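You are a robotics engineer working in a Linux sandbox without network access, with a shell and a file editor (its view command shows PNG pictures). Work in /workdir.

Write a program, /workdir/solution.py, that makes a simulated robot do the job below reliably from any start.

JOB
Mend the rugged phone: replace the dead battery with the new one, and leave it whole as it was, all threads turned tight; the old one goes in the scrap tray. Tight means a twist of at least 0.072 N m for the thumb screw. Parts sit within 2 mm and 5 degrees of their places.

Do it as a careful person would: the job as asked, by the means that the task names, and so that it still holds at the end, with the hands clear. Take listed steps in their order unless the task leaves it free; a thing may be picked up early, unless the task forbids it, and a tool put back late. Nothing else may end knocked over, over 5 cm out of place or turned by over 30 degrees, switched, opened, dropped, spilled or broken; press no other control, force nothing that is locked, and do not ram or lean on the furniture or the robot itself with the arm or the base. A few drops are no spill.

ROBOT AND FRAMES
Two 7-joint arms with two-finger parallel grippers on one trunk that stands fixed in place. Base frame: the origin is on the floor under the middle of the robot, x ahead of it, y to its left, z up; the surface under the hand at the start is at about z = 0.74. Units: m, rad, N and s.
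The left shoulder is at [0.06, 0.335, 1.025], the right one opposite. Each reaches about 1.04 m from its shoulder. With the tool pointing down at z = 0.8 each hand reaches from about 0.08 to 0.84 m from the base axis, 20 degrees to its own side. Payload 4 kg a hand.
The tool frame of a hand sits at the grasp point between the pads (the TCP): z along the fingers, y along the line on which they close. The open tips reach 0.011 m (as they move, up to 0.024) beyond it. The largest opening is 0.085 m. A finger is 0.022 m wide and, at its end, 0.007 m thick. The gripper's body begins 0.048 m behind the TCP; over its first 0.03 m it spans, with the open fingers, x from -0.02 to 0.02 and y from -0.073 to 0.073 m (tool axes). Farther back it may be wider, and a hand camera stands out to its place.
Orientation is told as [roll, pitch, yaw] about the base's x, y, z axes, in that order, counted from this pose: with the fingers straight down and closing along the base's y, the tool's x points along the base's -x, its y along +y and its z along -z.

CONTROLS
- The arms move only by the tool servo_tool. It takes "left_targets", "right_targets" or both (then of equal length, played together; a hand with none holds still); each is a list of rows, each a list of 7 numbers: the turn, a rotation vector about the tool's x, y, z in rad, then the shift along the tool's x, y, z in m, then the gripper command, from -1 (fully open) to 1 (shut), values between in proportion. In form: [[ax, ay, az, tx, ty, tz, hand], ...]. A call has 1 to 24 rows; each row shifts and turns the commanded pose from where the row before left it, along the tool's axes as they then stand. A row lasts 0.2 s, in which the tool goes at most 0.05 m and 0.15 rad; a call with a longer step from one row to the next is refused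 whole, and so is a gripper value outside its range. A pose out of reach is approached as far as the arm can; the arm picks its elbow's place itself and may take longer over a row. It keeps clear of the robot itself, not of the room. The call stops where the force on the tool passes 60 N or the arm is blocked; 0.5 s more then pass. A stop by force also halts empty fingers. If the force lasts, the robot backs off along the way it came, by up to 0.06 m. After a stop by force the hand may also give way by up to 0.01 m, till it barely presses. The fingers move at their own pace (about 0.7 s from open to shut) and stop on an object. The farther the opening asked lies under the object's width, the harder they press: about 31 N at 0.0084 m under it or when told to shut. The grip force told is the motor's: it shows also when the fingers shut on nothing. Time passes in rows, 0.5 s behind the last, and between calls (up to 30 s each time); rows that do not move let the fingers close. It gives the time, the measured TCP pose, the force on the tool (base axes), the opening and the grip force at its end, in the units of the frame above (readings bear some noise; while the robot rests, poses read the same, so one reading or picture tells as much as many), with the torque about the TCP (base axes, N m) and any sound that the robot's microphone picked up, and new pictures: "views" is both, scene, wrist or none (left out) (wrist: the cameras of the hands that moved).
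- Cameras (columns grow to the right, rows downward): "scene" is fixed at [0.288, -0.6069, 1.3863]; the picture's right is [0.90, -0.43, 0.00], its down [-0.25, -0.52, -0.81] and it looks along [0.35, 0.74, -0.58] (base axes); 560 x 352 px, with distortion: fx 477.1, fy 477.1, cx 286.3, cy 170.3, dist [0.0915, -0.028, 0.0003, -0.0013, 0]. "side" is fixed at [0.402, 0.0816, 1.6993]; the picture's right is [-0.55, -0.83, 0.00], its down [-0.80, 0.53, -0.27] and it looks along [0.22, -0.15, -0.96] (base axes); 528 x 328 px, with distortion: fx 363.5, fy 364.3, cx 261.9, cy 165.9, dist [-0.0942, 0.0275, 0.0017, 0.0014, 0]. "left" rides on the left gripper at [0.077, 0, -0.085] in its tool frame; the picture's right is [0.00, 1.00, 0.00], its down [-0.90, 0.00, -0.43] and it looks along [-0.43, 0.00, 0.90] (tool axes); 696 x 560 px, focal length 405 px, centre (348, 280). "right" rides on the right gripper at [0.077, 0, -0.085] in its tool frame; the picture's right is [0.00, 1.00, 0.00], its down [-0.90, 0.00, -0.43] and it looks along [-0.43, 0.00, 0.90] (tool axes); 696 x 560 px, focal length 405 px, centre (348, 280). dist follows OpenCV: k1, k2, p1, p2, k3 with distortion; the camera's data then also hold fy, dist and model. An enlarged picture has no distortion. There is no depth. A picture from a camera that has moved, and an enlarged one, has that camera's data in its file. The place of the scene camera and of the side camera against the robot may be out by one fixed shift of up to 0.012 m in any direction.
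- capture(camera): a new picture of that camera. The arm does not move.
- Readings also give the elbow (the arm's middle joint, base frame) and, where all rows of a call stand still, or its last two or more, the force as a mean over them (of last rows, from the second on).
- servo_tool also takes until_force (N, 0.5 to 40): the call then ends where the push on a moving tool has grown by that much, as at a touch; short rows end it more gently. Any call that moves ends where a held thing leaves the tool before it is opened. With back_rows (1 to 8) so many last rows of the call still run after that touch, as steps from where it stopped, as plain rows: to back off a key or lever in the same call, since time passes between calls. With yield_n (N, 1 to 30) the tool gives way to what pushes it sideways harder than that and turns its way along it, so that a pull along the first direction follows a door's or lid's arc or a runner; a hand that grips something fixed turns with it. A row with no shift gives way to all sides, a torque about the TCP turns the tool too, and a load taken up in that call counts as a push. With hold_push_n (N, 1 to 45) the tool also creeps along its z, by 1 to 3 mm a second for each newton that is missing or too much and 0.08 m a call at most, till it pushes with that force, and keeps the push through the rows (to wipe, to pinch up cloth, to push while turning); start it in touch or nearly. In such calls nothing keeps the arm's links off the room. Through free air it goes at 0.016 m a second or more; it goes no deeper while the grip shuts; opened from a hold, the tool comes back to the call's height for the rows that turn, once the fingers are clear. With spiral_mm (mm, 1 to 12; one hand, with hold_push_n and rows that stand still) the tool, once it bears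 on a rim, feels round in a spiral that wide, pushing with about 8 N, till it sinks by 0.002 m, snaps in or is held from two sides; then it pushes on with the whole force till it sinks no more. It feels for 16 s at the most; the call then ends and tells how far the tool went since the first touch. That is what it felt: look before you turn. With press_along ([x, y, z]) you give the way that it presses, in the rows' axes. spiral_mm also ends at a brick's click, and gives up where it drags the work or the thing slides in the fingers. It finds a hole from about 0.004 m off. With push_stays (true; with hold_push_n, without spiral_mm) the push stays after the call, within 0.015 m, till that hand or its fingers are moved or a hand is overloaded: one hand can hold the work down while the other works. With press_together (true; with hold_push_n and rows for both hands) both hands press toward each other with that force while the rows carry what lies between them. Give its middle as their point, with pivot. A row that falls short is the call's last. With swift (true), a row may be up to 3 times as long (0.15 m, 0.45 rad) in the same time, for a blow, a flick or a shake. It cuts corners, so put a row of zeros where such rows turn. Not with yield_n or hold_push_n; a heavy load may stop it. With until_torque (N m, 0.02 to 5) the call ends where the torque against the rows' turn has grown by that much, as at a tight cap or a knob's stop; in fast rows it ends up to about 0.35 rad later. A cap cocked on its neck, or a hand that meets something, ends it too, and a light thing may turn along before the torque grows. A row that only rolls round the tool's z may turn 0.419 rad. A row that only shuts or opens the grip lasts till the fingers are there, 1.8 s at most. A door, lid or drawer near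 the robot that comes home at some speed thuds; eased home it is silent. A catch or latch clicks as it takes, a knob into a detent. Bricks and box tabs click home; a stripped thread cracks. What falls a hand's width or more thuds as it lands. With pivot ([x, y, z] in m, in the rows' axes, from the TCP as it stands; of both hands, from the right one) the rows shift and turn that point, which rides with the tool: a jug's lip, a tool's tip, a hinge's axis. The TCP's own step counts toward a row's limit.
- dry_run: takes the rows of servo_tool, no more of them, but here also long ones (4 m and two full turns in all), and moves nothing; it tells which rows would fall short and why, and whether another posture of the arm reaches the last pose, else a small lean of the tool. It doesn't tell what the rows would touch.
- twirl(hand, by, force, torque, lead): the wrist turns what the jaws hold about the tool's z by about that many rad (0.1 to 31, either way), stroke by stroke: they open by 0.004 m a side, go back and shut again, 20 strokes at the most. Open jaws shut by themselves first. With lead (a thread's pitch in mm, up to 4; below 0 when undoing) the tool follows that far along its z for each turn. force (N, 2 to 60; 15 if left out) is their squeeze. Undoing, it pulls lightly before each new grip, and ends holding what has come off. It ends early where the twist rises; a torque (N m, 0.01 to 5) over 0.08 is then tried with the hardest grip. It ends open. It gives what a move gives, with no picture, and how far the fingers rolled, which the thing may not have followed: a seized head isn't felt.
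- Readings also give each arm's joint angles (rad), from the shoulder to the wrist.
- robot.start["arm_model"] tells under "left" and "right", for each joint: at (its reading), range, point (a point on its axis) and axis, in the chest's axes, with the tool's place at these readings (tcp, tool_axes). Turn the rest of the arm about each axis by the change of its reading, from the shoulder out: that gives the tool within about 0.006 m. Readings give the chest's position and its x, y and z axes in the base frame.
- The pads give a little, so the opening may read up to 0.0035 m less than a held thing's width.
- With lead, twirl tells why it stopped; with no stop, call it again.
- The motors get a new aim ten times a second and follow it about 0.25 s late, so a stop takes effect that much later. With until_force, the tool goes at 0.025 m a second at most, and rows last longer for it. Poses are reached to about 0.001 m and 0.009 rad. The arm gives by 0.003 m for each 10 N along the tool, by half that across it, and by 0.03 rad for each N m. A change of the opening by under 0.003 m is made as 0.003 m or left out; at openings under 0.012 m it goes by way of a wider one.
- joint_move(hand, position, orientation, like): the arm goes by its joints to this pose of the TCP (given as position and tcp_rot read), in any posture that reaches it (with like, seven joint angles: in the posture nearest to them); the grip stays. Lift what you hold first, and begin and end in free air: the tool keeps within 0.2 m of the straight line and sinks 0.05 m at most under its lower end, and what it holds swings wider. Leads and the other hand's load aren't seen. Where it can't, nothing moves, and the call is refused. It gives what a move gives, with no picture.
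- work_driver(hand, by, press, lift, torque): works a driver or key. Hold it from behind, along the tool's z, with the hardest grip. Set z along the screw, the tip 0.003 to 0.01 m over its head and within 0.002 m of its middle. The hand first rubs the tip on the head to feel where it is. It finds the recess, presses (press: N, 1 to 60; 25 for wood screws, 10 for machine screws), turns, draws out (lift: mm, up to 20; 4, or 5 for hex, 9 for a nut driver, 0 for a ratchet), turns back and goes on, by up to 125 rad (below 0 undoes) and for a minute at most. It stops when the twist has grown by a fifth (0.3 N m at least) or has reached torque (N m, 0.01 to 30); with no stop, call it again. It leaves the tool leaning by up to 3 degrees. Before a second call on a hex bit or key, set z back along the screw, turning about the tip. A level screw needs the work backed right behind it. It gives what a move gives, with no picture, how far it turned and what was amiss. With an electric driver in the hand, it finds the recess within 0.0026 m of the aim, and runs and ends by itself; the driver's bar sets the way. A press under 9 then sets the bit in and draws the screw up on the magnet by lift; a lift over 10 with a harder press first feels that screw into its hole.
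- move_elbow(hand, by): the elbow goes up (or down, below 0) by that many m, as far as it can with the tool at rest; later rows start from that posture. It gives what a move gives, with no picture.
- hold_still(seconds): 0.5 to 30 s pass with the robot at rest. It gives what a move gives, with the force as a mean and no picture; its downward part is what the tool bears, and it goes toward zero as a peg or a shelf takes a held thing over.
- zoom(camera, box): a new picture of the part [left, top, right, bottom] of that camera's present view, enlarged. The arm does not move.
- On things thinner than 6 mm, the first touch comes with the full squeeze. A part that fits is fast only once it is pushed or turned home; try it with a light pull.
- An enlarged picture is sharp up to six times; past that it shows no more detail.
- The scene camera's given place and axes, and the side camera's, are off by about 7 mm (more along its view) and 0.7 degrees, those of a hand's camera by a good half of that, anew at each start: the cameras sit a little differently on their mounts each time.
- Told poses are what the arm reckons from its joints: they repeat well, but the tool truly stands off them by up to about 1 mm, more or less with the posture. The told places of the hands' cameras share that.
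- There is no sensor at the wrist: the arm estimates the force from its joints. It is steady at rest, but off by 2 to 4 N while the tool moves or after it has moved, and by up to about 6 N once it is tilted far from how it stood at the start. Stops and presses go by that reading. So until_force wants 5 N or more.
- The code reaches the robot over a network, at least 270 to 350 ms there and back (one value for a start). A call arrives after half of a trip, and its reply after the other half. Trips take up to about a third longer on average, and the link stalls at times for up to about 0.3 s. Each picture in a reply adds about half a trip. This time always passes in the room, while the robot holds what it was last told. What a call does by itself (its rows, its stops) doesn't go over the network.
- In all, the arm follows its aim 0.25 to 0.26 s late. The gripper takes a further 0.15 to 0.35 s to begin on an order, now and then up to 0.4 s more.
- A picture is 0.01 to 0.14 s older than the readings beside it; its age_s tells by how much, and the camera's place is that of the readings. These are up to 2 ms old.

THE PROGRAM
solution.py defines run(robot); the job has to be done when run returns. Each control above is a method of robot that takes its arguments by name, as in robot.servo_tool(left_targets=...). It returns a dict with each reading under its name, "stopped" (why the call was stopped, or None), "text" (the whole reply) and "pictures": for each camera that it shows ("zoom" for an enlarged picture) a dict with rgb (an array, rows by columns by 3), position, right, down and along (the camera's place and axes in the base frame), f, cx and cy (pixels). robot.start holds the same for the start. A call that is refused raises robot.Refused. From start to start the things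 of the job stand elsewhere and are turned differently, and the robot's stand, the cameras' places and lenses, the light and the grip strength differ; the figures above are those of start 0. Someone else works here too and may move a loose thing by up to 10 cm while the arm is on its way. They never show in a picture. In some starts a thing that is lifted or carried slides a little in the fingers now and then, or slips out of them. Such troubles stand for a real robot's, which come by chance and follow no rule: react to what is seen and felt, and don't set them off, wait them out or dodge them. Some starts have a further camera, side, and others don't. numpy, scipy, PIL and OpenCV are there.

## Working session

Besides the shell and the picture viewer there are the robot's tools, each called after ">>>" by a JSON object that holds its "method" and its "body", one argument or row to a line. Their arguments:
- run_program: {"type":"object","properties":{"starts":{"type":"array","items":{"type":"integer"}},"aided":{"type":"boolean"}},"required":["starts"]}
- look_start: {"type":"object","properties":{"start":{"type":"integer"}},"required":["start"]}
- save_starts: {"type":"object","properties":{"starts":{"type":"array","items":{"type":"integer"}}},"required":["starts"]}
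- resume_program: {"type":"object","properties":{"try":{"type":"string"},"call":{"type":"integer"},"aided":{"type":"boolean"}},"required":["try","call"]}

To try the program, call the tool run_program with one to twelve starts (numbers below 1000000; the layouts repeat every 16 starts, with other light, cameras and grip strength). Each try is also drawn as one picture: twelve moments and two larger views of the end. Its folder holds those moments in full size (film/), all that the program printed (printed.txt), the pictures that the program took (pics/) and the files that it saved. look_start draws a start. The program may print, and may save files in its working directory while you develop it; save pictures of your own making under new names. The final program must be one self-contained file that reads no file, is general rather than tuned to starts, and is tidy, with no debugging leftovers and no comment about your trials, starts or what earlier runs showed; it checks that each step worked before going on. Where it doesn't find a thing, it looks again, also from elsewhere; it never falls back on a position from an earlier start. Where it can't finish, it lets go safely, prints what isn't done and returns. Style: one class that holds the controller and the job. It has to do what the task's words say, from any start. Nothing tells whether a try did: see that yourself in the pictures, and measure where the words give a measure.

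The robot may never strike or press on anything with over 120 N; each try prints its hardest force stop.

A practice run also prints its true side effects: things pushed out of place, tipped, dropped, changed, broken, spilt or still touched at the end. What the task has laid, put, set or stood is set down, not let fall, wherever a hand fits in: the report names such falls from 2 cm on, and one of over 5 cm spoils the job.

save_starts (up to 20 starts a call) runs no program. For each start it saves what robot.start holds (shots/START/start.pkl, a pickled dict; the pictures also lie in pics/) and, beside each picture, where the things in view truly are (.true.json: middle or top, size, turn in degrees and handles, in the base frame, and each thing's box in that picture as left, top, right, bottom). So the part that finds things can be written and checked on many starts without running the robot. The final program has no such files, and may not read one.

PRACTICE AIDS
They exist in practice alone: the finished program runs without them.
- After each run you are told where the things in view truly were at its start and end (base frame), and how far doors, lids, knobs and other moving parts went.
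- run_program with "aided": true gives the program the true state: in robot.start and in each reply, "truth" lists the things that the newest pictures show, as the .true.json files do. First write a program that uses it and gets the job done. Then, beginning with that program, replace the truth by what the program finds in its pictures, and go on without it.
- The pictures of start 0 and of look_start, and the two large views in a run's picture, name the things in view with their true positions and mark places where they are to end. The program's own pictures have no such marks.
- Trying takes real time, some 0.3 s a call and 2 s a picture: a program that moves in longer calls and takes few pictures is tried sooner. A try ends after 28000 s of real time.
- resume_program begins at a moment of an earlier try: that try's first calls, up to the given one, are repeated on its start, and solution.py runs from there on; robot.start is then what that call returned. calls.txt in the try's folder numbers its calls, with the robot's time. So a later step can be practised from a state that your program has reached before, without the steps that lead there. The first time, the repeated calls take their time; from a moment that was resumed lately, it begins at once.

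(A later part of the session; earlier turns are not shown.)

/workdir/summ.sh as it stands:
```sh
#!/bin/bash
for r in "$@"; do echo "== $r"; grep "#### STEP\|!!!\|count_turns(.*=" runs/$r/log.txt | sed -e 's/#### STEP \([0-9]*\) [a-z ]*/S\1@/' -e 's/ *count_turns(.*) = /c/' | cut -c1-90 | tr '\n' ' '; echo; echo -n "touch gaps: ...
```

```bash
cd /workdir; for r in 051_start147 051_start149; do bash summ.sh $r | head -2 | cut -c1-400; awk '/#### STEP 2 /,/#### STEP 5 /' runs/$r/log.txt | grep -v "  match(\|  spot(\|turn_screw" | cut -c1-210 | grep -v "r1[0-9] .*w=0.0[12]" | head -90; done
```

```text
== 051_start147
S0@0.0 S1@9.8 S2@70.2 c0.0000 c4.9999 S3@181.1 c0.0000 c5.1431 S4@285.1 S5@336.3 !!! Trouble: the left hand did not find the rim of the phone. !!! Trouble: the left hand did not find the rim of the phone. !!! Trouble: the left hand did not find the rim of the phone. !!! Trouble: the left hand did not find the rim of the phone. !!! Trouble: the left hand did not find the rim of the phone. !!! Troub
#### STEP 2 undo the far screw 70.2
  >undo_screw(1)
  >count_turns(1)
  >feel([ 0.6786 -0.1197  0.7838])
      [32] r7  t=73.0 p=[0.6784, -0.1198, 0.8151] e=[-0.2 -0.   0.3] r=[0.0, 0.003, -3.138] F=[-0.7, -1.4, 1.2] Tz=0.23 w=0.0 g=28.4   
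      [33] r9 {'until_force': 6} t=75.5 p=[0.6782, -0.1197, 0.808] e=[-0.3  0.1  9.2] r=[0.002, 0.003, -3.138] F=[-0.4, -1.2, 2.3] Tz=0.35 w=0.0 g=25.1  row 8 (right hand): FORCE; the commanded pose now lies on
    touch([ 0.6786 -0.1197  0.7838]) = 0.0002
      [34] r4  t=77.2 p=[0.6795, -0.1198, 0.818] e=[ 0.9 -0.1 -0. ] r=[0.0, 0.005, -3.138] F=[0.1, -0.3, -0.9] Tz=0.28 w=0.0 g=28.5   
    feel([ 0.6786 -0.1197  0.7838]) = 0.7840
    count_turns(1) = 0.0000
  >run_screw(1, 6.2000)
  >reach_screw(1)
      [35] r7  t=79.4 p=[0.6783, -0.1195, 0.8141] e=[-0.3  0.2  0.1] r=[0.003, 0.005, -2.618] F=[-0.6, -2.2, 1.4] Tz=0.19 w=0.0279 g=0.0   
      [36] r5 {'until_force': 8} t=81.3 p=[0.6786, -0.1197, 0.7997] e=[ 0.1  0.  -0.3] r=[0.003, 0.005, -2.62] F=[-1.3, -1.5, 1.8] Tz=0.24 w=0.0279 g=0.1   
      [37] r9  t=86.0 p=[0.6789, -0.1193, 0.7998] e=[ 0.4  0.4 -0.2] r=[-0.005, -0.001, 0.871] F=[-0.5, -0.7, 1.2] Tz=0.19 w=0.0153 g=19.4   
  >count_turns(1)
  >feel([ 0.6786 -0.1197  0.7873])
      [51] r13  t=176.9 p=[0.6787, -0.1202, 0.8182] e=[ 0.2 -0.5 -0.1] r=[-0.002, 0.004, -3.14] F=[0.8, -2.1, 1.9] Tz=0.28 w=0.0 g=25.7   
      [52] r9 {'until_force': 6} t=179.3 p=[0.6794, -0.1192, 0.8115] e=[0.8 0.5 9.2] r=[-0.002, 0.002, -3.14] F=[0.7, -2.0, 1.7] Tz=0.37 w=0.0 g=25.6  row 8 (right hand): FORCE; the commanded pose now lies on t
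    touch([ 0.6786 -0.1197  0.7873]) = 0.0002
      [53] r4  t=181.1 p=[0.6786, -0.1195, 0.8216] e=[0.  0.2 0.1] r=[-0.002, 0.004, -3.14] F=[-0.4, -1.7, 0.0] Tz=0.08 w=0.0 g=25.5   
    feel([ 0.6786 -0.1197  0.7873]) = 0.7875
    count_turns(1) = 4.9999
=== checkpoint 2 call 53 t=181.1
#### STEP 3 undo the near screw 181.1
  >undo_screw(-1)
  >count_turns(-1)
  >feel([ 0.5604 -0.1199  0.7838])
      [54] r8  t=183.5 p=[0.5607, -0.1199, 0.8143] e=[ 0.3  0.  -0.5] r=[-0.002, 0.002, -3.14] F=[-1.7, -2.3, 1.4] Tz=0.27 w=0.0 g=25.4   
      [55] r9 {'until_force': 6} t=185.6 p=[0.5612, -0.1195, 0.8081] e=[0.8 0.4 9.3] r=[-0.002, 0.002, -3.14] F=[-1.1, -2.7, 2.9] Tz=0.19 w=0.0 g=25.5  row 6 (right hand): FORCE; the commanded pose now lies on 
    touch([ 0.5604 -0.1199  0.7838]) = 0.0003
      [56] r4  t=187.3 p=[0.5607, -0.1198, 0.8182] e=[0.3 0.1 0.1] r=[-0.002, 0.004, -3.14] F=[-0.5, -2.6, -0.2] Tz=0.28 w=0.0 g=25.9   
    feel([ 0.5604 -0.1199  0.7838]) = 0.7841
    count_turns(-1) = 0.0000
  >run_screw(-1, 6.2000)
  >reach_screw(-1)
      [57] r7  t=189.5 p=[0.5603, -0.1203, 0.814] e=[-0.1 -0.4  0. ] r=[0.004, 0.005, -2.553] F=[-0.3, -1.2, 2.1] Tz=0.29 w=0.0279 g=0.0   
      [58] r5 {'until_force': 8} t=191.4 p=[0.5608, -0.1199, 0.8] e=[0.4 0.  0. ] r=[0.004, 0.005, -2.553] F=[-0.9, -0.8, 2.1] Tz=0.26 w=0.0279 g=0.1   
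      [59] r9  t=195.6 p=[0.5611, -0.1195, 0.7999] e=[ 0.7  0.4 -0.1] r=[-0.004, 0.0, 0.942] F=[-0.8, -2.2, 0.9] Tz=0.1 w=0.0156 g=18.7   
  >count_turns(-1)
  >feel([ 0.5604 -0.1199  0.7873])
      [73] r14  t=281.4 p=[0.5604, -0.1198, 0.818] e=[ 0.   0.1 -0.3] r=[0.002, 0.004, -3.14] F=[0.3, -0.3, 0.1] Tz=0.28 w=0.0 g=28.1   
      [74] r9 {'until_force': 6} t=283.4 p=[0.561, -0.1196, 0.8117] e=[0.6 0.3 9.4] r=[0.002, 0.004, -3.14] F=[0.5, -0.5, 2.1] Tz=0.15 w=0.0 g=27.5  row 6 (right hand): FORCE; the commanded pose now lies on the
    touch([ 0.5604 -0.1199  0.7873]) = 0.0004
      [75] r4  t=285.1 p=[0.5607, -0.1196, 0.8214] e=[ 0.3  0.3 -0.3] r=[0.002, 0.005, -3.14] F=[1.2, -0.8, -0.7] Tz=0.11 w=0.0 g=27.6   
    feel([ 0.5604 -0.1199  0.7873]) = 0.7877
    count_turns(-1) = 5.1431
=== checkpoint 3 call 75 t=285.1
#### STEP 4 take off the cover 285.1
  >remove(cover)
  >choose_spots(cover)
      [76] r12  t=289.0 p=[0.4048, -0.2777, 0.914] e=[ 0.5 -0.1 -1. ] r=[0.005, -0.002, -0.288] F=[-1.0, 0.0, 0.0] Tz=0.22 w=0.0852 g=0.0   
      [77] capture
    free_spots(view, [ 0.4494 -0.2909  0.74  ], 0.1700, 0.7400, [0.1600, 0.1100], tab) = [[ 0.4454 -0.2909  0.74  ], [ 0.4414 -0.1969  0.74  ], [ 0.3874 -0.3849  0.74  ]] cpu0.2
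  >shift(cover)
  >find(cover)
  >measure(cover, (0.6195,-0.1198,0.7748)y0.1t0.0)
      [78] r10  t=293.4 p=[0.6134, -0.1196, 0.8402] e=[-0.7  0.2  0.4] r=[-0.002, 0.003, -3.138] F=[0.0, -1.6, 1.1] Tz=0.21 w=0.0852 g=0.1   
      [79] capture
    measure(cover, (0.6195,-0.1198,0.7748)y0.1t0.0) = (0.6193,-0.1195,0.7748)y0.3t0.0
    find(cover) = (0.6193,-0.1195,0.7748)y0.3t0.0
  >take(cover, (0.6193,-0.1195,0.7748)y0.3t0.0, -3.1416, 0)
      [80] r4  t=295.6 p=[0.6194, -0.1192, 0.7988] e=[0.1 0.3 0.2] r=[-0.002, 0.003, -3.138] F=[-0.9, -0.8, 1.3] Tz=0.23 w=0.0672 g=0.1   
      [81] r15 {'until_force': 6} t=298.3 p=[0.6197, -0.1186, 0.7871] e=[ 0.4  0.8 15.4] r=[0.0, 0.003, -3.138] F=[-0.2, -1.7, 2.9] Tz=0.3 w=0.0672 g=0.1  row 9 (right hand): FORCE; the commanded pose now lies 
      [82] r9 {'until_force': 6} t=300.0 p=[0.6197, -0.1192, 0.787] e=[ 0.4  0.3 15.3] r=[0.0, 0.003, -3.138] F=[0.2, -1.9, 2.9] Tz=0.21 w=0.0672 g=0.4  row 4 (right hand): FORCE; the commanded pose now lies on
    touch([ 0.6193 -0.1195  0.7567], [0. 0. 1.]) = 0.0063
      [83] r3  t=301.4 p=[0.6196, -0.1191, 0.7898] e=[ 0.3  0.4 -0.1] r=[-0.002, 0.003, -3.138] F=[0.2, -1.7, 1.5] Tz=0.23 w=0.0672 g=0.1   
      [84] r1  t=302.9 p=[0.6197, -0.1192, 0.79] e=[0.4 0.3 0.1] r=[-0.002, 0.003, -3.138] F=[0.3, -1.8, 1.4] Tz=0.17 w=0.0579 g=31.4   
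  >lift(cover, (0.6193,-0.1195,0.7748)y0.3t0.0, (0.0000,0.0000,0.0000)y-180.0t)
  >load_offset()
      [85] capture
    load_offset() = 0.0004
      [86] r6  t=305.5 p=[0.6199, -0.1194, 0.7969] e=[ 0.6  0.1 -1. ] r=[-0.002, 0.007, -3.138] F=[0.2, -2.0, -2.7] Tz=0.29 w=0.0579 g=30.5   
    take(cover, (0.6193,-0.1195,0.7748)y0.3t0.0, -3.1416, 0) = True
  >put_down()
      [87] r12  t=308.8 p=[0.4465, -0.2906, 0.8112] e=[ 0.2  0.2 -1.3] r=[0.0, 0.0, -3.138] F=[-1.1, -2.2, 0.1] Tz=0.33 w=0.0579 g=31.4   
      [88] r2  t=310.1 p=[0.447, -0.2905, 0.782] e=[0.6 0.3 1.9] r=[-0.003, 0.011, -3.136] F=[-1.8, -2.2, 6.6] Tz=0.47 w=0.0579 g=30.8   
      [89] r13 {'until_force': 6} t=311.6 p=[0.4468, -0.2907, 0.7818] e=[ 0.4  0.1 24.7] r=[-0.003, 0.007, -3.134] F=[-1.4, -2.4, 1.9] Tz=0.4 w=0.0579 g=31.3  row 3 (right hand): FORCE; the commanded pose now l
      [90] r13 {'until_force': 6} t=313.1 p=[0.4468, -0.2908, 0.7817] e=[ 0.5  0.1 24.6] r=[-0.003, 0.007, -3.134] F=[-1.7, -2.7, 2.8] Tz=0.19 w=0.0579 g=30.8  row 3 (right hand): FORCE; the commanded pose now 
    touch([ 0.4463 -0.2909  0.7421]) = 0.0156
      [91] r8  t=315.5 p=[0.4424, -0.1967, 0.8137] e=[0.  0.2 1.2] r=[-0.002, 0.009, -3.134] F=[0.5, -4.0, 2.1] Tz=0.23 w=0.0579 g=30.6   
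      [92] r2  t=316.7 p=[0.443, -0.1974, 0.782] e=[ 0.6 -0.6  1.9] r=[0.0, 0.004, -3.135] F=[0.2, -1.1, 4.6] Tz=0.19 w=0.0579 g=31.0   
      [93] r13 {'until_force': 6} t=318.2 p=[0.4431, -0.1971, 0.782] e=[ 0.7 -0.3 24.9] r=[0.004, 0.003, -3.135] F=[0.7, -1.2, 2.5] Tz=0.24 w=0.0579 g=30.7  row 3 (right hand): FORCE; the commanded pose now lie
      [94] r13 {'until_force': 6} t=319.8 p=[0.443, -0.1969, 0.782] e=[ 0.7 -0.  24.9] r=[0.004, 0.003, -3.135] F=[0.4, -1.1, 1.5] Tz=0.27 w=0.0579 g=30.6  row 3 (right hand): FORCE; the commanded pose now lies
    touch([ 0.4423 -0.1969  0.7421]) = 0.0159
      [95] r10  t=322.6 p=[0.389, -0.3852, 0.8137] e=[ 0.7 -0.3  1.2] r=[0.0, 0.007, -3.136] F=[-0.2, -1.1, 0.5] Tz=0.18 w=0.0579 g=31.0   
      [96] r2  t=323.9 p=[0.3884, -0.3856, 0.7805] e=[ 0.  -0.7  0.4] r=[0.0, 0.007, -3.136] F=[0.9, -1.6, 1.0] Tz=0.38 w=0.0579 g=30.8   
      [97] r13 {'until_force': 6} t=326.1 p=[0.3884, -0.3848, 0.7732] e=[ 0.   0.1 16.1] r=[0.0, 0.005, -3.136] F=[0.7, -1.5, 2.5] Tz=0.3 w=0.0579 g=30.6  row 7 (right hand): FORCE; the commanded pose now lies 
      [98] r9 {'until_force': 6} t=327.5 p=[0.389, -0.3849, 0.7724] e=[ 0.7 -0.  15.3] r=[0.0, 0.005, -3.136] F=[0.6, -1.3, 2.9] Tz=0.4 w=0.0579 g=30.3  row 3 (right hand): FORCE; the commanded pose now lies on
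      [99] r9 {'until_force': 6} t=329.2 p=[0.3892, -0.3846, 0.7716] e=[ 0.9  0.3 14.5] r=[0.002, 0.0, -3.136] F=[1.0, -1.7, 1.4] Tz=0.32 w=0.0579 g=31.0  row 4 (right hand): FORCE; the commanded pose now lies 
== 051_start149
S0@0.0 S1@9.9 S2@71.9 c0.0000 c5.2855 S3@189.0 c0.0000 c5.0001 S4@293.6 !!! Trouble: the cover slipped out of the fingers. S5@371.2 !!! Trouble: the left hand did not find the rim of the phone. !!! Trouble: the left hand did not find the rim of the phone. !!! Trouble: the left hand did not find the rim of the phone. !!! Trouble: the left hand did not find the rim of the phone. !!! Trouble: the lef
#### STEP 2 undo the far screw 71.9
  >undo_screw(1)
  >count_turns(1)
  >feel([ 0.678  -0.0198  0.7833])
      [32] r7  t=74.5 p=[0.678, -0.0199, 0.8145] e=[-0.1 -0.1  0.2] r=[0.003, -0.002, 3.14] F=[-1.2, 1.1, 1.1] Tz=0.03 w=0.0 g=28.8   
      [33] r9 {'until_force': 6} t=77.1 p=[0.6781, -0.0198, 0.8073] e=[0.1 0.  9. ] r=[0.003, -0.004, 3.14] F=[0.6, 0.4, 1.7] Tz=0.04 w=0.0 g=28.9  row 9 (right hand): FORCE; the commanded pose now lies on the 
    touch([ 0.678  -0.0198  0.7833]) = 0.0000
      [34] r4  t=78.8 p=[0.6779, -0.02, 0.8174] e=[-0.1 -0.2  0.1] r=[0.003, -0.002, 3.14] F=[-0.5, 1.8, 1.8] Tz=-0.01 w=0.0 g=28.7   
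    feel([ 0.678  -0.0198  0.7833]) = 0.7833
    count_turns(1) = 0.0000
  >run_screw(1, 6.2000)
  >reach_screw(1)
      [35] r7  t=81.1 p=[0.6778, -0.0194, 0.8133] e=[-0.2  0.4 -0.2] r=[-0.002, 0.002, -2.489] F=[-0.7, 3.1, 1.3] Tz=0.04 w=0.0281 g=0.0   
      [36] r5 {'until_force': 8} t=82.9 p=[0.6778, -0.0201, 0.7991] e=[-0.3 -0.3 -0.4] r=[-0.002, 0.002, -2.489] F=[-1.5, 1.5, -0.1] Tz=0.07 w=0.0281 g=0.0   
      [37] r9  t=88.4 p=[0.6784, -0.0196, 0.799] e=[ 0.3  0.2 -0.5] r=[-0.002, -0.002, 0.998] F=[-1.9, 0.8, 1.0] Tz=0.11 w=0.0156 g=19.0   
  >count_turns(1)
  >feel([ 0.678  -0.0198  0.7868])
      [51] r14  t=185.0 p=[0.6781, -0.0195, 0.8183] e=[0.  0.3 0.5] r=[-0.003, -0.002, 3.142] F=[1.5, -0.4, 1.8] Tz=0.09 w=0.0 g=25.7   
      [52] r9 {'until_force': 6} t=187.4 p=[0.6782, -0.0193, 0.811] e=[0.1 0.4 9.2] r=[-0.003, -0.002, 3.142] F=[-1.3, 1.0, 1.7] Tz=0.2 w=0.0 g=25.8  row 8 (right hand): FORCE; the commanded pose now lies on th
    touch([ 0.678  -0.0198  0.7868]) = 0.0002
      [53] r4  t=189.0 p=[0.6779, -0.0198, 0.821] e=[-0.1 -0.  -0. ] r=[-0.003, 0.0, 3.142] F=[0.4, 0.2, 0.8] Tz=0.05 w=0.0 g=25.2   
    feel([ 0.678  -0.0198  0.7868]) = 0.7870
    count_turns(1) = 5.2855
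=== checkpoint 2 call 53 t=189.0
#### STEP 3 undo the near screw 189.0
  >undo_screw(-1)
  >count_turns(-1)
  >feel([ 0.5598 -0.0199  0.7833])
      [54] r8  t=191.5 p=[0.5596, -0.0194, 0.8143] e=[-0.2  0.5 -0. ] r=[-0.002, -0.002, 3.142] F=[1.2, 2.7, 2.0] Tz=0.0 w=0.0 g=25.8   
      [55] r9 {'until_force': 6} t=193.7 p=[0.56, -0.0198, 0.8075] e=[0.3 0.1 9.2] r=[-0.002, -0.002, 3.142] F=[0.1, 0.9, 2.7] Tz=0.16 w=0.0 g=25.0  row 7 (right hand): FORCE; the commanded pose now lies on the
    touch([ 0.5598 -0.0199  0.7833]) = 0.0002
      [56] r4  t=195.3 p=[0.5594, -0.0201, 0.8174] e=[-0.4 -0.2 -0.1] r=[-0.003, 0.0, 3.142] F=[-1.1, 0.6, 1.8] Tz=0.0 w=0.0 g=25.8   
    feel([ 0.5598 -0.0199  0.7833]) = 0.7835
    count_turns(-1) = 0.0000
  >run_screw(-1, 6.2000)
  >reach_screw(-1)
      [57] r7  t=197.6 p=[0.5598, -0.0199, 0.8138] e=[-0.  -0.   0.3] r=[0.002, 0.0, -2.396] F=[1.0, -0.7, 0.3] Tz=0.12 w=0.0281 g=0.1   
      [58] r5 {'until_force': 8} t=199.4 p=[0.5597, -0.0201, 0.799] e=[-0.1 -0.2 -0.5] r=[0.002, -0.002, -2.396] F=[-0.4, 1.6, 0.9] Tz=0.17 w=0.0281 g=0.1   
      [59] r9  t=203.4 p=[0.5599, -0.0198, 0.7992] e=[ 0.1  0.1 -0.3] r=[-0.004, 0.002, 1.096] F=[-0.5, 1.7, 0.8] Tz=-0.01 w=0.0156 g=19.0   
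  >count_turns(-1)
  >feel([ 0.5598 -0.0199  0.7868])
      [73] r14  t=289.9 p=[0.5589, -0.0195, 0.8173] e=[-0.9  0.4 -0.5] r=[0.003, 0.0, 3.14] F=[-0.4, 1.8, 0.6] Tz=0.06 w=0.0 g=26.7   
      [74] r9 {'until_force': 6} t=292.0 p=[0.561, -0.0199, 0.811] e=[ 1.2 -0.1  9.2] r=[0.003, 0.002, 3.14] F=[1.9, 2.1, 2.3] Tz=0.01 w=0.0 g=26.8  row 7 (right hand): FORCE; the commanded pose now lies on the
    touch([ 0.5598 -0.0199  0.7868]) = 0.0002
      [75] r4  t=293.6 p=[0.5602, -0.0199, 0.8209] e=[ 0.4 -0.  -0.1] r=[0.003, 0.002, 3.14] F=[-0.4, -1.2, 2.0] Tz=-0.17 w=0.0 g=26.8   
    feel([ 0.5598 -0.0199  0.7868]) = 0.7870
    count_turns(-1) = 5.0001
=== checkpoint 3 call 75 t=293.6
#### STEP 4 take off the cover 293.6
  >remove(cover)
  >choose_spots(cover)
      [76] r13  t=297.7 p=[0.3954, -0.1856, 0.9147] e=[0.3 1.  0.2] r=[0.0, -0.002, -0.034] F=[0.8, 0.9, 2.5] Tz=0.01 w=0.0851 g=0.0   
      [77] capture
    free_spots(view, [ 0.4422 -0.1881  0.7395], 0.1700, 0.7395, [0.1600, 0.1100], tab) = [[ 0.4422 -0.1881  0.7395], [ 0.4202 -0.0941  0.7395], [ 0.4122 -0.2821  0.7395]] cpu0.2
  >shift(cover)
  >find(cover)
  >measure(cover, (0.6189,-0.0198,0.7743)y0.1t0.0)
      [78] r11  t=302.1 p=[0.6132, -0.0199, 0.839] e=[-0.4 -0.  -0.3] r=[0.0, -0.003, 3.142] F=[-0.7, 1.4, 1.4] Tz=0.13 w=0.0851 g=0.0   
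      [79] capture
    measure(cover, (0.6189,-0.0198,0.7743)y0.1t0.0) = (0.6187,-0.0196,0.7743)y-0.1t0.0
    find(cover) = (0.6187,-0.0196,0.7743)y-0.1t0.0
  >take(cover, (0.6187,-0.0196,0.7743)y-0.1t0.0, -3.1416, 0)
      [80] r4  t=304.3 p=[0.6193, -0.0197, 0.7975] e=[ 0.6 -0.1 -0.6] r=[0.0, -0.002, 3.133] F=[0.7, -0.1, 1.2] Tz=0.03 w=0.0673 g=0.1   
      [81] r15 {'until_force': 6} t=307.0 p=[0.6192, -0.0202, 0.7865] e=[ 0.5 -0.6 15.3] r=[0.0, -0.002, 3.133] F=[0.3, 0.1, 2.9] Tz=0.12 w=0.0673 g=0.3  row 9 (right hand): FORCE; the commanded pose now lies o
      [82] r9 {'until_force': 6} t=308.6 p=[0.6194, -0.02, 0.7865] e=[ 0.7 -0.4 15.3] r=[0.0, -0.002, 3.133] F=[-0.8, 1.5, 4.1] Tz=0.12 w=0.0673 g=0.1  row 4 (right hand): FORCE; the commanded pose now lies on 
    touch([ 0.6187 -0.0196  0.7562], [ 0. -0.  1.]) = 0.0063
      [83] r3  t=310.0 p=[0.6191, -0.0199, 0.7889] e=[ 0.4 -0.3 -0.5] r=[0.0, -0.002, 3.133] F=[-0.4, 1.0, 1.7] Tz=0.03 w=0.0673 g=0.1   
      [84] r1  t=312.3 p=[0.619, -0.0197, 0.7899] e=[ 0.3 -0.1  0.5] r=[-0.002, -0.002, 3.135] F=[-0.4, -0.6, 6.0] Tz=0.04 w=0.0581 g=31.3   
  >lift(cover, (0.6187,-0.0196,0.7743)y-0.1t0.0, (0.0000,0.0000,0.0000)y-180.0)
  >load_offset()
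      [85] capture
    load_offset() = 0.0001
      [86] r6  t=315.6 p=[0.6184, -0.0202, 0.7966] e=[-0.3 -0.6 -0.8] r=[0.0, -0.002, 3.135] F=[0.8, 1.1, -0.2] Tz=-0.05 w=0.0581 g=32.3   
    take(cover, (0.6187,-0.0196,0.7743)y-0.1t0.0, -3.1416, 0) = True
  >put_down()
      [87] r12  t=317.1 p=[0.5936, -0.0436, 0.812] e=[151.  144.5  -0. ] r=[-0.004, 0.0, 3.134] F=[-1.3, 3.4, 2.2] Tz=0.15 w=0.0479 g=0.1  row 4 (right hand): the held thing left the tool; the commanded pose is
  >lose_load()
!!! Trouble: the cover slipped out of the fingers.
  >let_go()
  >release()
      [88] r1  t=318.5 p=[0.5937, -0.0437, 0.812] e=[ 0.1 -0.1  0. ] r=[-0.002, 0.0, 3.136] F=[-2.0, 1.8, 3.1] Tz=0.17 w=0.0559 g=0.0   
      [89] r5  t=320.3 p=[0.5933, -0.0438, 0.8244] e=[-0.3 -0.2  0.4] r=[-0.002, 0.0, 3.136] F=[0.4, 1.0, 1.6] Tz=-0.02 w=0.0559 g=0.1   
  >remove(cover)
  >find(cover)
  >seek(cover, [ 0.5936 -0.0435     nan])
  >free_phone()
  >measure(cover, (0.6189,-0.0198,0.7743)y0.1t0.0)
      [90] r6  t=322.3 p=[0.6133, -0.0199, 0.8389] e=[-0.2 -0.  -0.4] r=[0.002, 0.0, -3.14] F=[-0.9, 0.7, 2.0] Tz=0.08 w=0.0851 g=0.0   
      [91] capture
    measure(cover, (0.6189,-0.0198,0.7743)y0.1t0.0) = (0.6185,-0.0195,0.7743)y-0.1t0.0
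```

```bash
cd /workdir && for r in runs/051_*; do bash summ.sh $(basename $r) | head -2 | cut -c1-420; done
```

```text
== 051_start144
S0@0.0 S1@9.4 S2@73.9 c0.0000 c5.5212 S3@255.0 c0.0000 c4.8582 S4@366.2 S5@401.8 S6@452.1 S7@489.7 S8@545.0 S9@588.7 S10@628.8 S11@678.7 !!! Trouble: the cover slipped out of the fingers. S12@782.2 c5.3404 c-0.2099 S13@977.6 c4.2839 c0.1413 
== 051_start145
S0@0.0 S1@10.7 S2@69.1 c0.0000 c4.7146 S3@182.4 c0.0000 c4.8574 S4@289.6 S5@324.8 S6@373.2 S7@411.2 S8@469.5 S9@512.7 S10@553.4 S11@593.0 S12@627.8 c4.5716 c0.0003 S13@741.0 c4.8568 c0.1428 
== 051_start146
S0@0.0 S1@8.9 S2@69.6 c0.0000 c5.1363 S3@250.6 c0.0000 c5.4280 S4@359.6 S5@394.1 S6@443.6 S7@479.5 S8@536.4 S9@648.8 S10@687.2 S11@748.9 S12@783.2 c5.0781 c0.1074 S13@980.7 c4.7137 c-0.0004 
== 051_start147
S0@0.0 S1@9.8 S2@70.2 c0.0000 c4.9999 S3@181.1 c0.0000 c5.1431 S4@285.1 S5@336.3 !!! Trouble: the left hand did not find the rim of the phone. !!! Trouble: the left hand did not find the rim of the phone. !!! Trouble: the left hand did not find the rim of the phone. !!! Trouble: the left hand did not find the rim of the phone. !!! Trouble: the left hand did not find the rim of the phone. !!! Trouble: the left hand di
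== 051_start148
S0@0.0 S1@9.8 S2@66.7 c0.0000 c4.8512 S3@263.1 c0.0000 c5.2853 S4@375.1 S5@408.9 S6@456.2 S7@492.4 S8@548.6 S9@588.5 S10@629.5 S11@670.5 S12@704.2 c5.0415 c0.1495 S13@910.9 c5.1416 c0.4273 
== 051_start149
S0@0.0 S1@9.9 S2@71.9 c0.0000 c5.2855 S3@189.0 c0.0000 c5.0001 S4@293.6 !!! Trouble: the cover slipped out of the fingers. S5@371.2 !!! Trouble: the left hand did not find the rim of the phone. !!! Trouble: the left hand did not find the rim of the phone. !!! Trouble: the left hand did not find the rim of the phone. !!! Trouble: the left hand did not find the rim of the phone. !!! Trouble: the left hand did not find 
== 051_start150
S0@0.0 S1@8.5 S2@66.7 c0.0000 c5.1428 S3@180.5 c0.0000 c5.1428 S4@285.8 S5@320.0 S6@367.3 S7@402.3 S8@458.5 S9@500.0 S10@539.7 S11@577.5 S12@610.8 c5.1435 c-0.1409 S13@733.8 c5.1427 c-0.1430 
== 051_start151
S0@0.0 S1@8.8 S2@68.7 c0.0000 c5.0003 S3@186.2 c0.0000 c4.7147 S4@294.5 S5@329.3 S6@377.1 S7@412.8 S8@470.9 S9@552.8 S10@592.4 S11@635.5 S12@670.5 c4.8583 c0.4291 S13@800.3 c4.5715 c-0.5719 
== 051_start152
S0@0.0 S1@9.6 S2@66.6 c0.0000 c4.7149 S3@179.0 c0.0000 c5.2858 S4@284.4 S5@318.6 S6@366.7 S7@401.6 S8@457.0 S9@539.0 S10@577.6 S11@615.9 S12@649.4 c5.0005 c-0.1424 S13@768.2 c5.4283 c0.1426 
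== 051_start153
S0@0.0 S1@9.3 S2@66.3 c0.0000 c4.8791 S3@234.1 c0.0000 c4.9984 S4@343.0 S5@377.9 S6@426.1 S7@462.3 S8@517.5 S9@560.5 S10@599.9 S11@646.1 S12@682.1 c5.1736 c-0.2776 S13@852.7 c4.7066 c-0.2935 
== 051_start155
S0@0.0 S1@8.9 S2@66.2 c0.0000 c4.8843 S3@253.0 c0.0000 c4.7139 S4@363.2 S5@397.7 S6@446.4 S7@482.3 S8@541.5 S9@584.5 S10@624.1 S11@660.9 S12@695.2 c5.1834 c0.2040 S13@903.2 c4.9996 c0.1425 
== 051_start159
S0@0.0 S1@11.0 S2@71.3 c0.0000 c5.0143 S3@263.1 c0.0000 c4.8574 S4@376.4 S5@412.2 S6@463.3 S7@500.2 S8@557.6 !!! Trouble: the new battery slipped out of the fingers. !!! Trouble: the new battery slipped out of the fingers. S9@765.5 S10@806.3 S11@846.1 !!! Trouble: the cover slipped out of the fingers. S12@962.7 c4.6799 c-0.4493 S13@1154.8 c4.9996 c-0.1431 
```

```bash
cd /workdir && for r in 051_start147 051_start149 051_start150; do echo == $r; awk '/#### STEP 2 /,/#### STEP 4 /' runs/$r/log.txt | grep "^      \[" | sed -e 's/e=\[[^]]*\]//' | cut -c7-150 | sed -n '6,20p;28,42p'; done
```

```text
== 051_start147
[37] r9  t=86.0 p=[0.6789, -0.1193, 0.7998]  r=[-0.005, -0.001, 0.871] F=[-0.5, -0.7, 1.2] Tz=0.19 w=0.0153 g=19.4   
[38] r15  t=92.5 p=[0.6788, -0.1193, 0.8005]  r=[0.0, -0.007, 0.169] F=[-1.2, -1.4, 0.9] Tz=0.21 w=0.0285 g=0.1   
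[39] r16  t=99.7 p=[0.6787, -0.1192, 0.8002]  r=[-0.004, -0.005, 0.871] F=[0.5, -1.5, 0.6] Tz=0.24 w=0.0156 g=17.5   
[40] r15  t=106.1 p=[0.679, -0.12, 0.8009]  r=[0.002, -0.005, 0.173] F=[0.2, -1.7, -0.9] Tz=0.27 w=0.0285 g=0.1   
[41] r16  t=113.0 p=[0.6791, -0.1193, 0.8015]  r=[-0.003, -0.002, 0.869] F=[-1.1, -1.3, -0.1] Tz=0.05 w=0.0156 g=18.3   
[42] r15  t=119.4 p=[0.6788, -0.12, 0.8019]  r=[0.0, -0.007, 0.173] F=[0.1, -0.6, 1.3] Tz=0.22 w=0.0285 g=0.0   
[43] r16  t=126.0 p=[0.6789, -0.1193, 0.8012]  r=[0.0, -0.004, 0.867] F=[-1.3, -0.5, 1.0] Tz=0.11 w=0.0153 g=17.9   
[44] r15  t=132.5 p=[0.6786, -0.1198, 0.802]  r=[0.002, -0.007, 0.171] F=[-0.9, -1.3, 0.3] Tz=0.29 w=0.0279 g=0.0   
[45] r16  t=139.1 p=[0.6786, -0.12, 0.8018]  r=[-0.003, -0.007, 0.867] F=[-1.2, -0.5, 0.9] Tz=0.24 w=0.0156 g=18.7   
[46] r15  t=145.5 p=[0.6791, -0.1199, 0.8027]  r=[0.0, -0.009, 0.169] F=[-1.1, -1.3, 1.2] Tz=0.08 w=0.0285 g=0.0   
[47] r16  t=153.1 p=[0.6789, -0.1194, 0.8028]  r=[-0.005, -0.003, 0.873] F=[-0.6, 0.4, 1.6] Tz=0.14 w=0.0153 g=18.3   
[48] r15  t=159.5 p=[0.6792, -0.1198, 0.8033]  r=[0.003, -0.007, 0.171] F=[-1.2, -1.2, 0.6] Tz=0.21 w=0.0285 g=0.0   
[49] r16  t=166.1 p=[0.6787, -0.1197, 0.8031]  r=[-0.003, -0.004, 0.868] F=[-1.3, -1.3, 1.4] Tz=0.27 w=0.0156 g=18.8   
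[50] r15  t=172.5 p=[0.6783, -0.1199, 0.8039]  r=[0.004, -0.002, 0.171] F=[-0.5, -1.2, 1.5] Tz=0.19 w=0.0285 g=0.1   
[51] r13  t=176.9 p=[0.6787, -0.1202, 0.8182]  r=[-0.002, 0.004, -3.14] F=[0.8, -2.1, 1.9] Tz=0.28 w=0.0 g=25.7   
[59] r9  t=195.6 p=[0.5611, -0.1195, 0.7999]  r=[-0.004, 0.0, 0.942] F=[-0.8, -2.2, 0.9] Tz=0.1 w=0.0156 g=18.7   
[60] r15  t=201.6 p=[0.5605, -0.1196, 0.8006]  r=[0.002, -0.005, 0.244] F=[-0.4, 0.1, 0.2] Tz=0.12 w=0.0285 g=0.1   
[61] r16  t=208.4 p=[0.5604, -0.1196, 0.8002]  r=[-0.005, -0.002, 0.945] F=[-1.6, -1.5, 0.8] Tz=0.19 w=0.0156 g=18.3   
[62] r15  t=214.5 p=[0.5609, -0.1197, 0.8006]  r=[0.002, -0.007, 0.242] F=[-0.6, 0.6, 0.9] Tz=0.18 w=0.0285 g=0.0   
[63] r16  t=221.3 p=[0.5609, -0.1196, 0.8007]  r=[0.0, -0.004, 0.939] F=[0.3, -1.5, 2.3] Tz=0.29 w=0.0153 g=18.6   
[64] r15  t=227.5 p=[0.5605, -0.1199, 0.8021]  r=[0.002, -0.009, 0.244] F=[-0.6, -0.6, 1.1] Tz=0.04 w=0.0285 g=0.0   
[65] r16  t=234.2 p=[0.5606, -0.1197, 0.8013]  r=[0.0, -0.002, 0.939] F=[-1.5, -2.0, 2.2] Tz=0.2 w=0.0156 g=18.9   
[66] r15  t=240.2 p=[0.5609, -0.1202, 0.802]  r=[0.003, -0.005, 0.243] F=[-1.2, 0.1, 1.6] Tz=0.26 w=0.0285 g=0.1   
[67] r16  t=246.8 p=[0.5606, -0.1198, 0.8017]  r=[-0.005, -0.004, 0.942] F=[-0.4, -0.8, 1.2] Tz=0.18 w=0.0156 g=18.5   
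[68] r15  t=252.8 p=[0.561, -0.1199, 0.8027]  r=[0.004, -0.005, 0.242] F=[-2.5, -1.0, 0.7] Tz=0.22 w=0.0285 g=0.1   
[69] r16  t=258.9 p=[0.5606, -0.1196, 0.8027]  r=[-0.003, -0.005, 0.937] F=[-0.6, -1.7, 0.4] Tz=0.05 w=0.0156 g=18.6   
[70] r15  t=264.8 p=[0.5607, -0.1201, 0.8029]  r=[0.0, -0.005, 0.246] F=[-0.6, -1.0, 0.2] Tz=0.21 w=0.0279 g=0.1   
[71] r16  t=271.0 p=[0.5608, -0.1203, 0.8029]  r=[-0.006, -0.009, 0.944] F=[-0.2, -1.3, 0.8] Tz=0.23 w=0.0156 g=18.3   
[72] r15  t=277.0 p=[0.561, -0.1197, 0.8039]  r=[0.003, -0.005, 0.246] F=[1.4, -0.6, 1.6] Tz=0.15 w=0.0285 g=0.1   
[73] r14  t=281.4 p=[0.5604, -0.1198, 0.818]  r=[0.002, 0.004, -3.14] F=[0.3, -0.3, 0.1] Tz=0.28 w=0.0 g=28.1   
== 051_start149
[37] r9  t=88.4 p=[0.6784, -0.0196, 0.799]  r=[-0.002, -0.002, 0.998] F=[-1.9, 0.8, 1.0] Tz=0.11 w=0.0156 g=19.0   
[38] r15  t=96.0 p=[0.6784, -0.02, 0.8]  r=[0.0, -0.002, 0.306] F=[1.0, 1.7, 2.7] Tz=0.01 w=0.0285 g=0.1   
[39] r16  t=103.4 p=[0.6779, -0.02, 0.7996]  r=[0.002, -0.002, 1.002] F=[-0.6, 1.1, 0.6] Tz=0.05 w=0.0156 g=18.8   
[40] r15  t=110.1 p=[0.6779, -0.0196, 0.8005]  r=[0.0, -0.002, 0.307] F=[-0.7, 3.5, 2.6] Tz=0.09 w=0.0285 g=0.1   
[41] r16  t=117.7 p=[0.6779, -0.0203, 0.8001]  r=[0.002, 0.0, 1.002] F=[0.4, 1.9, 2.5] Tz=-0.04 w=0.0152 g=19.4   
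[42] r15  t=124.9 p=[0.6786, -0.0198, 0.8014]  r=[0.002, 0.004, 0.305] F=[-2.0, 1.8, 1.9] Tz=-0.12 w=0.0285 g=0.1   
[43] r16  t=131.7 p=[0.6782, -0.0198, 0.8016]  r=[0.0, -0.002, 1.002] F=[-1.4, 1.4, 2.1] Tz=0.05 w=0.0156 g=18.7   
[44] r15  t=138.1 p=[0.6778, -0.0199, 0.8019]  r=[0.0, -0.002, 0.301] F=[-1.8, 2.1, 2.9] Tz=-0.06 w=0.0285 g=0.0   
[45] r16  t=145.4 p=[0.6776, -0.0199, 0.8019]  r=[-0.002, 0.003, 0.998] F=[-1.5, 1.6, 0.8] Tz=0.1 w=0.0152 g=18.8   
[46] r15  t=152.0 p=[0.6781, -0.0205, 0.8028]  r=[-0.002, 0.0, 0.303] F=[-0.4, 2.3, 0.6] Tz=0.1 w=0.0285 g=0.0   
[47] r16  t=159.4 p=[0.6785, -0.0202, 0.8026]  r=[0.0, 0.0, 1.002] F=[0.1, -0.3, 3.3] Tz=0.01 w=0.0156 g=18.6   
[48] r15  t=166.1 p=[0.6779, -0.0194, 0.8029]  r=[0.002, -0.002, 0.302] F=[-0.5, 1.2, 1.1] Tz=-0.03 w=0.0281 g=0.0   
[49] r16  t=173.5 p=[0.6774, -0.0195, 0.8031]  r=[0.0, -0.002, 1.004] F=[1.3, 2.5, 1.1] Tz=-0.01 w=0.0156 g=18.9   
[50] r15  t=180.1 p=[0.6778, -0.0199, 0.8033]  r=[0.003, 0.0, 0.307] F=[-1.2, 0.2, 1.8] Tz=0.08 w=0.0285 g=0.1   
[51] r14  t=185.0 p=[0.6781, -0.0195, 0.8183]  r=[-0.003, -0.002, 3.142] F=[1.5, -0.4, 1.8] Tz=0.09 w=0.0 g=25.7   
[59] r9  t=203.4 p=[0.5599, -0.0198, 0.7992]  r=[-0.004, 0.002, 1.096] F=[-0.5, 1.7, 0.8] Tz=-0.01 w=0.0156 g=19.0   
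[60] r15  t=209.5 p=[0.5599, -0.02, 0.8002]  r=[0.002, 0.004, 0.398] F=[-1.3, 1.7, 2.7] Tz=0.07 w=0.0285 g=0.1   
[61] r16  t=215.9 p=[0.5601, -0.0193, 0.7998]  r=[0.0, -0.004, 1.092] F=[-0.1, 0.7, -0.2] Tz=0.13 w=0.0156 g=19.2   
[62] r15  t=222.1 p=[0.56, -0.0195, 0.8007]  r=[-0.004, 0.002, 0.393] F=[1.0, 0.4, 1.6] Tz=-0.09 w=0.0285 g=0.0   
[63] r16  t=229.1 p=[0.5598, -0.0194, 0.8007]  r=[-0.002, 0.0, 1.093] F=[-0.1, 4.0, -0.6] Tz=0.09 w=0.0156 g=18.8   
[64] r15  t=235.2 p=[0.5595, -0.0201, 0.8008]  r=[0.0, 0.0, 0.396] F=[1.0, -0.3, 0.7] Tz=-0.01 w=0.0285 g=0.1   
[65] r16  t=241.4 p=[0.56, -0.0197, 0.8011]  r=[0.0, 0.0, 1.093] F=[-3.4, -0.2, 2.8] Tz=-0.06 w=0.0152 g=18.8   
[66] r15  t=247.6 p=[0.5601, -0.0198, 0.8011]  r=[-0.001, 0.002, 0.396] F=[1.2, 2.8, 1.9] Tz=0.09 w=0.0285 g=0.1   
[67] r16  t=253.8 p=[0.5597, -0.0197, 0.8016]  r=[-0.003, -0.004, 1.091] F=[0.4, 1.4, 2.4] Tz=0.0 w=0.0156 g=18.3   
[68] r15  t=259.9 p=[0.56, -0.0199, 0.8026]  r=[0.004, -0.002, 0.392] F=[2.3, 1.3, 2.5] Tz=0.21 w=0.0285 g=0.0   
[69] r16  t=266.4 p=[0.5596, -0.0198, 0.802]  r=[0.0, -0.002, 1.096] F=[0.7, -0.3, 0.5] Tz=-0.01 w=0.0156 g=19.2   
[70] r15  t=272.7 p=[0.5595, -0.0197, 0.8033]  r=[0.002, -0.002, 0.394] F=[0.2, 2.3, 2.9] Tz=0.02 w=0.0285 g=0.1   
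[71] r16  t=279.2 p=[0.5599, -0.0193, 0.8021]  r=[-0.002, -0.002, 1.094] F=[-1.6, 1.2, 1.7] Tz=-0.05 w=0.0152 g=18.6   
[72] r15  t=285.3 p=[0.5593, -0.0202, 0.8028]  r=[0.003, 0.003, 0.393] F=[0.5, 0.2, 3.1] Tz=0.04 w=0.0285 g=0.1   
[73] r14  t=289.9 p=[0.5589, -0.0195, 0.8173]  r=[0.003, 0.0, 3.14] F=[-0.4, 1.8, 0.6] Tz=0.06 w=0.0 g=26.7   
== 051_start150
[37] r9  t=82.3 p=[0.678, -0.02, 0.8003]  r=[0.005, 0.003, 1.002] F=[-0.5, -0.7, -0.8] Tz=-0.03 w=0.0155 g=18.4   
[38] r15  t=88.9 p=[0.6783, -0.0197, 0.8009]  r=[-0.002, 0.003, 0.304] F=[-0.7, -0.8, -1.2] Tz=-0.18 w=0.0284 g=0.0   
[39] r16  t=95.8 p=[0.6781, -0.0202, 0.8005]  r=[0.002, 0.003, 0.998] F=[-0.6, -1.3, -1.6] Tz=-0.13 w=0.0155 g=18.2   
[40] r15  t=102.4 p=[0.6783, -0.0204, 0.8013]  r=[-0.002, 0.004, 0.304] F=[-1.1, -0.1, 0.0] Tz=-0.17 w=0.0284 g=0.0   
[41] r16  t=109.4 p=[0.6785, -0.0201, 0.8014]  r=[0.002, 0.003, 1.0] F=[-0.7, 1.6, 1.2] Tz=0.03 w=0.0151 g=18.8   
[42] r15  t=116.0 p=[0.6781, -0.0196, 0.8021]  r=[-0.002, 0.002, 0.304] F=[-0.4, -0.2, -0.8] Tz=-0.21 w=0.0284 g=0.1   
[43] r16  t=123.5 p=[0.6781, -0.0197, 0.8021]  r=[0.005, 0.0, 0.998] F=[0.6, -0.7, -0.5] Tz=-0.2 w=0.0155 g=18.4   
[44] r15  t=130.1 p=[0.6785, -0.02, 0.8027]  r=[0.0, 0.002, 0.307] F=[-0.5, 0.3, -0.9] Tz=-0.1 w=0.0284 g=0.0   
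[45] r16  t=137.2 p=[0.6783, -0.0197, 0.802]  r=[0.003, 0.002, 1.002] F=[0.1, -2.2, -1.8] Tz=0.02 w=0.0151 g=22.5   
[46] r15  t=143.9 p=[0.6786, -0.0203, 0.8031]  r=[0.0, 0.003, 0.307] F=[-0.5, -0.1, -0.7] Tz=-0.09 w=0.0281 g=0.0   
[47] r16  t=151.2 p=[0.6786, -0.0202, 0.8034]  r=[0.004, 0.002, 1.004] F=[-1.3, -0.7, -0.9] Tz=-0.23 w=0.0155 g=18.1   
[48] r15  t=157.9 p=[0.6784, -0.0203, 0.8036]  r=[0.001, 0.007, 0.3] F=[-0.7, -0.3, 0.0] Tz=-0.1 w=0.0281 g=0.1   
[49] r16  t=164.9 p=[0.6783, -0.02, 0.8042]  r=[0.003, 0.003, 1.0] F=[-0.7, 0.3, 0.2] Tz=-0.08 w=0.0155 g=18.1   
[50] r15  t=171.6 p=[0.6783, -0.0204, 0.8044]  r=[0.002, 0.005, 0.302] F=[-0.3, -0.7, 1.3] Tz=-0.13 w=0.0284 g=0.0   
[51] r14  t=176.5 p=[0.6786, -0.0202, 0.819]  r=[0.002, -0.003, 3.137] F=[-0.9, -0.6, -1.3] Tz=-0.03 w=0.0 g=27.9   
[59] r9  t=195.2 p=[0.5607, -0.02, 0.8001]  r=[0.002, 0.0, 1.093] F=[1.2, -0.5, 0.5] Tz=-0.04 w=0.0155 g=18.6   
[60] r15  t=201.2 p=[0.5601, -0.0197, 0.8009]  r=[0.005, 0.009, 0.393] F=[0.1, -1.2, -0.4] Tz=-0.31 w=0.0284 g=0.1   
[61] r16  t=207.9 p=[0.5598, -0.0192, 0.8008]  r=[0.0, 0.002, 1.091] F=[-0.8, -1.6, 0.1] Tz=-0.16 w=0.0151 g=19.1   
[62] r15  t=213.9 p=[0.56, -0.0196, 0.8018]  r=[-0.002, 0.004, 0.395] F=[-0.7, -0.9, -1.1] Tz=-0.15 w=0.0284 g=0.1   
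[63] r16  t=220.3 p=[0.5597, -0.0198, 0.8017]  r=[0.003, -0.002, 1.091] F=[-0.6, -1.1, -0.7] Tz=-0.15 w=0.0155 g=18.5   
[64] r15  t=226.4 p=[0.5599, -0.0196, 0.8023]  r=[0.0, 0.003, 0.398] F=[-1.0, 0.4, -0.9] Tz=-0.23 w=0.0284 g=0.1   
[65] r16  t=232.8 p=[0.5602, -0.0192, 0.8022]  r=[0.005, -0.002, 1.089] F=[0.5, -0.4, -0.4] Tz=-0.05 w=0.0155 g=18.5   
[66] r15  t=239.0 p=[0.56, -0.0201, 0.8029]  r=[-0.002, 0.003, 0.389] F=[0.5, -0.5, -1.7] Tz=-0.15 w=0.0284 g=0.1   
[67] r16  t=245.3 p=[0.5597, -0.0193, 0.8028]  r=[0.006, 0.0, 1.093] F=[0.5, -0.6, -0.8] Tz=-0.16 w=0.0155 g=18.5   
[68] r15  t=251.3 p=[0.5602, -0.0194, 0.8038]  r=[0.001, 0.002, 0.391] F=[0.3, 1.0, -2.1] Tz=-0.12 w=0.0281 g=0.1   
[69] r16  t=258.3 p=[0.56, -0.0199, 0.8032]  r=[0.005, 0.001, 1.096] F=[-1.2, -1.6, -0.2] Tz=0.08 w=0.0155 g=18.5   
[70] r15  t=265.2 p=[0.5605, -0.02, 0.8039]  r=[0.003, 0.005, 0.393] F=[0.8, -0.6, -0.2] Tz=-0.13 w=0.0284 g=0.0   
[71] r16  t=271.6 p=[0.5602, -0.0192, 0.8042]  r=[0.002, 0.003, 1.094] F=[-2.6, 0.3, 0.1] Tz=-0.02 w=0.0155 g=17.7   
[72] r15  t=277.7 p=[0.5599, -0.0197, 0.8044]  r=[0.004, 0.005, 0.394] F=[0.2, -1.1, 0.1] Tz=0.08 w=0.0284 g=0.0   
[73] r14  t=282.0 p=[0.5603, -0.02, 0.8188]  r=[-0.001, -0.003, 3.138] F=[-1.6, -0.5, 0.9] Tz=-0.14 w=0.0 g=24.9   
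```

```bash
cd /workdir && for r in runs/0[345]*; do [ -f $r/log.txt ] && echo $r $(awk '/#### STEP 4 /,/#### STEP 5 /' $r/log.txt | grep -A1 "load_offset() =" | grep "^      \[" | head -1 | sed -e 's/.*e=\(\[[^]]*\]\).*F=\(\[[^]]*\]\).*/\1 \2/'); done | awk 'NF>2' | tail -50
```

```text
runs/033_start1 [-0.1 -0.2 -0.5] [-0.9, -2.2, -1.3]
runs/033_start4 [-0.2 0.2 -0.4] [1.2, 0.0, -0.1]
runs/035_start2 [ 0.3 -0.2 -0.1] [0.5, 0.8, -0.6]
runs/035_start7 [0.8 0.1 0.5] [0.5, 0.8, -1.6]
runs/039_start16 [ 0.4 -0.1 -0.4] [-1.6, -1.4, 0.5]
runs/039_start24 [ 0.5 -0.1 -0.5] [2.1, -0.5, -0.1]
runs/039_start25 [ 0.5 -0.4 -0.7] [1.1, 0.2, 1.4]
runs/039_start27 [ 0.5 0.2 -0.8] [-1.2, -1.1, 2.0]
runs/039_start31 [-0.1 -0.4 -0.6] [1.3, -0.2, -0.9]
runs/044_start17 [-0.2 0.1 -0.5] [0.6, 0.9, -2.7]
runs/044_start18 [ 0.6 -0. -0.6] [0.3, 0.1, -0.3]
runs/044_start19 [-0.7 0.2 -0.6] [0.0, 0.4, -1.9]
runs/044_start20 [ 0. 0.3 -0.6] [0.5, -1.2, -1.2]
runs/044_start21 [0. 0.3 0.1] [-0.6, 1.5, -0.9]
runs/044_start22 [0. 0.4 0.1] [1.5, 0.4, -0.5]
runs/044_start23 [ 0.1 0.2 -0.5] [-0.5, 1.3, -0.3]
runs/044_start28 [-0. 0.1 -0.3] [-1.5, -1.4, -1.1]
runs/044_start29 [-0.2 -0.2 0.1] [-1.5, 0.1, -1.7]
runs/044_start30 [-0.5 -0.3 0.1] [-0.1, 0.5, -0.1]
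runs/044_start35 [-0.2 0.3 -0.6] [0.6, -1.2, -1.6]
runs/048_start128 [-0.3 0.2 0.4] [0.1, -0.5, -2.3]
runs/048_start129 [ 0.1 -0.3 -0.4] [-2.6, -0.2, -1.4]
runs/048_start131 [-0.1 0.1 -0.2] [-0.8, 0.0, -0.5]
runs/048_start132 [-0.2 0.6 -0.3] [-0.6, -0.2, -1.4]
runs/048_start136 [ 0. -0.1 -0.6] [-0.7, -2.6, -2.3]
runs/048_start137 [ 0.1 -0.4 0.1] [-0.7, -0.7, -1.4]
runs/048_start139 [0.2 0.2 0.2] [0.6, 0.2, -0.1]
runs/048_start143 [ 0.6 -0.1 -0.5] [-0.8, -1.6, 0.1]
runs/048_start18 [ 0.1 -0.1 -0.6] [-0.3, 1.2, 1.3]
runs/048_start23 [ 0.3 -0.1 -0. ] [-1.0, 1.6, -1.6]
runs/048_start26 [-0.1 -0. -0.5] [-0.3, -0.5, -2.3]
runs/048_start30 [-0.3 -0.1 -0.6] [0.8, 0.8, -0.2]
runs/051_start144 [-0. 0.5 -0.2] [-1.5, -2.2, 0.5]
runs/051_start145 [ 0.2 0.2 -0. ] [0.4, -2.6, -3.0]
runs/051_start146 [ 0.7 -0.3 0.2] [-0.2, 1.0, -1.7]
runs/051_start147 [ 0.6 0.1 -1. ] [0.2, -2.0, -2.7]
runs/051_start148 [ 0.1 -0.4 -0.3] [-0.7, -0.7, -1.4]
runs/051_start149 [-0.3 -0.6 -0.8] [0.8, 1.1, -0.2]
runs/051_start150 [-0.1 -0.1 -0.2] [-1.0, -1.1, -2.3]
runs/051_start151 [-0.3 -0.3 -0.3] [-0.3, 1.0, 1.2]
runs/051_start152 [-0.7 0.4 0.4] [-0.3, 1.2, -2.2]
runs/051_start153 [ 0.7 -0.5 -0.5] [0.7, -1.4, -2.1]
runs/051_start155 [ 0. 0.7 -0.7] [-0.9, 0.2, 1.6]
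runs/051_start159 [0.1 0.7 0. ] [-0.6, -0.2, -2.1]
```

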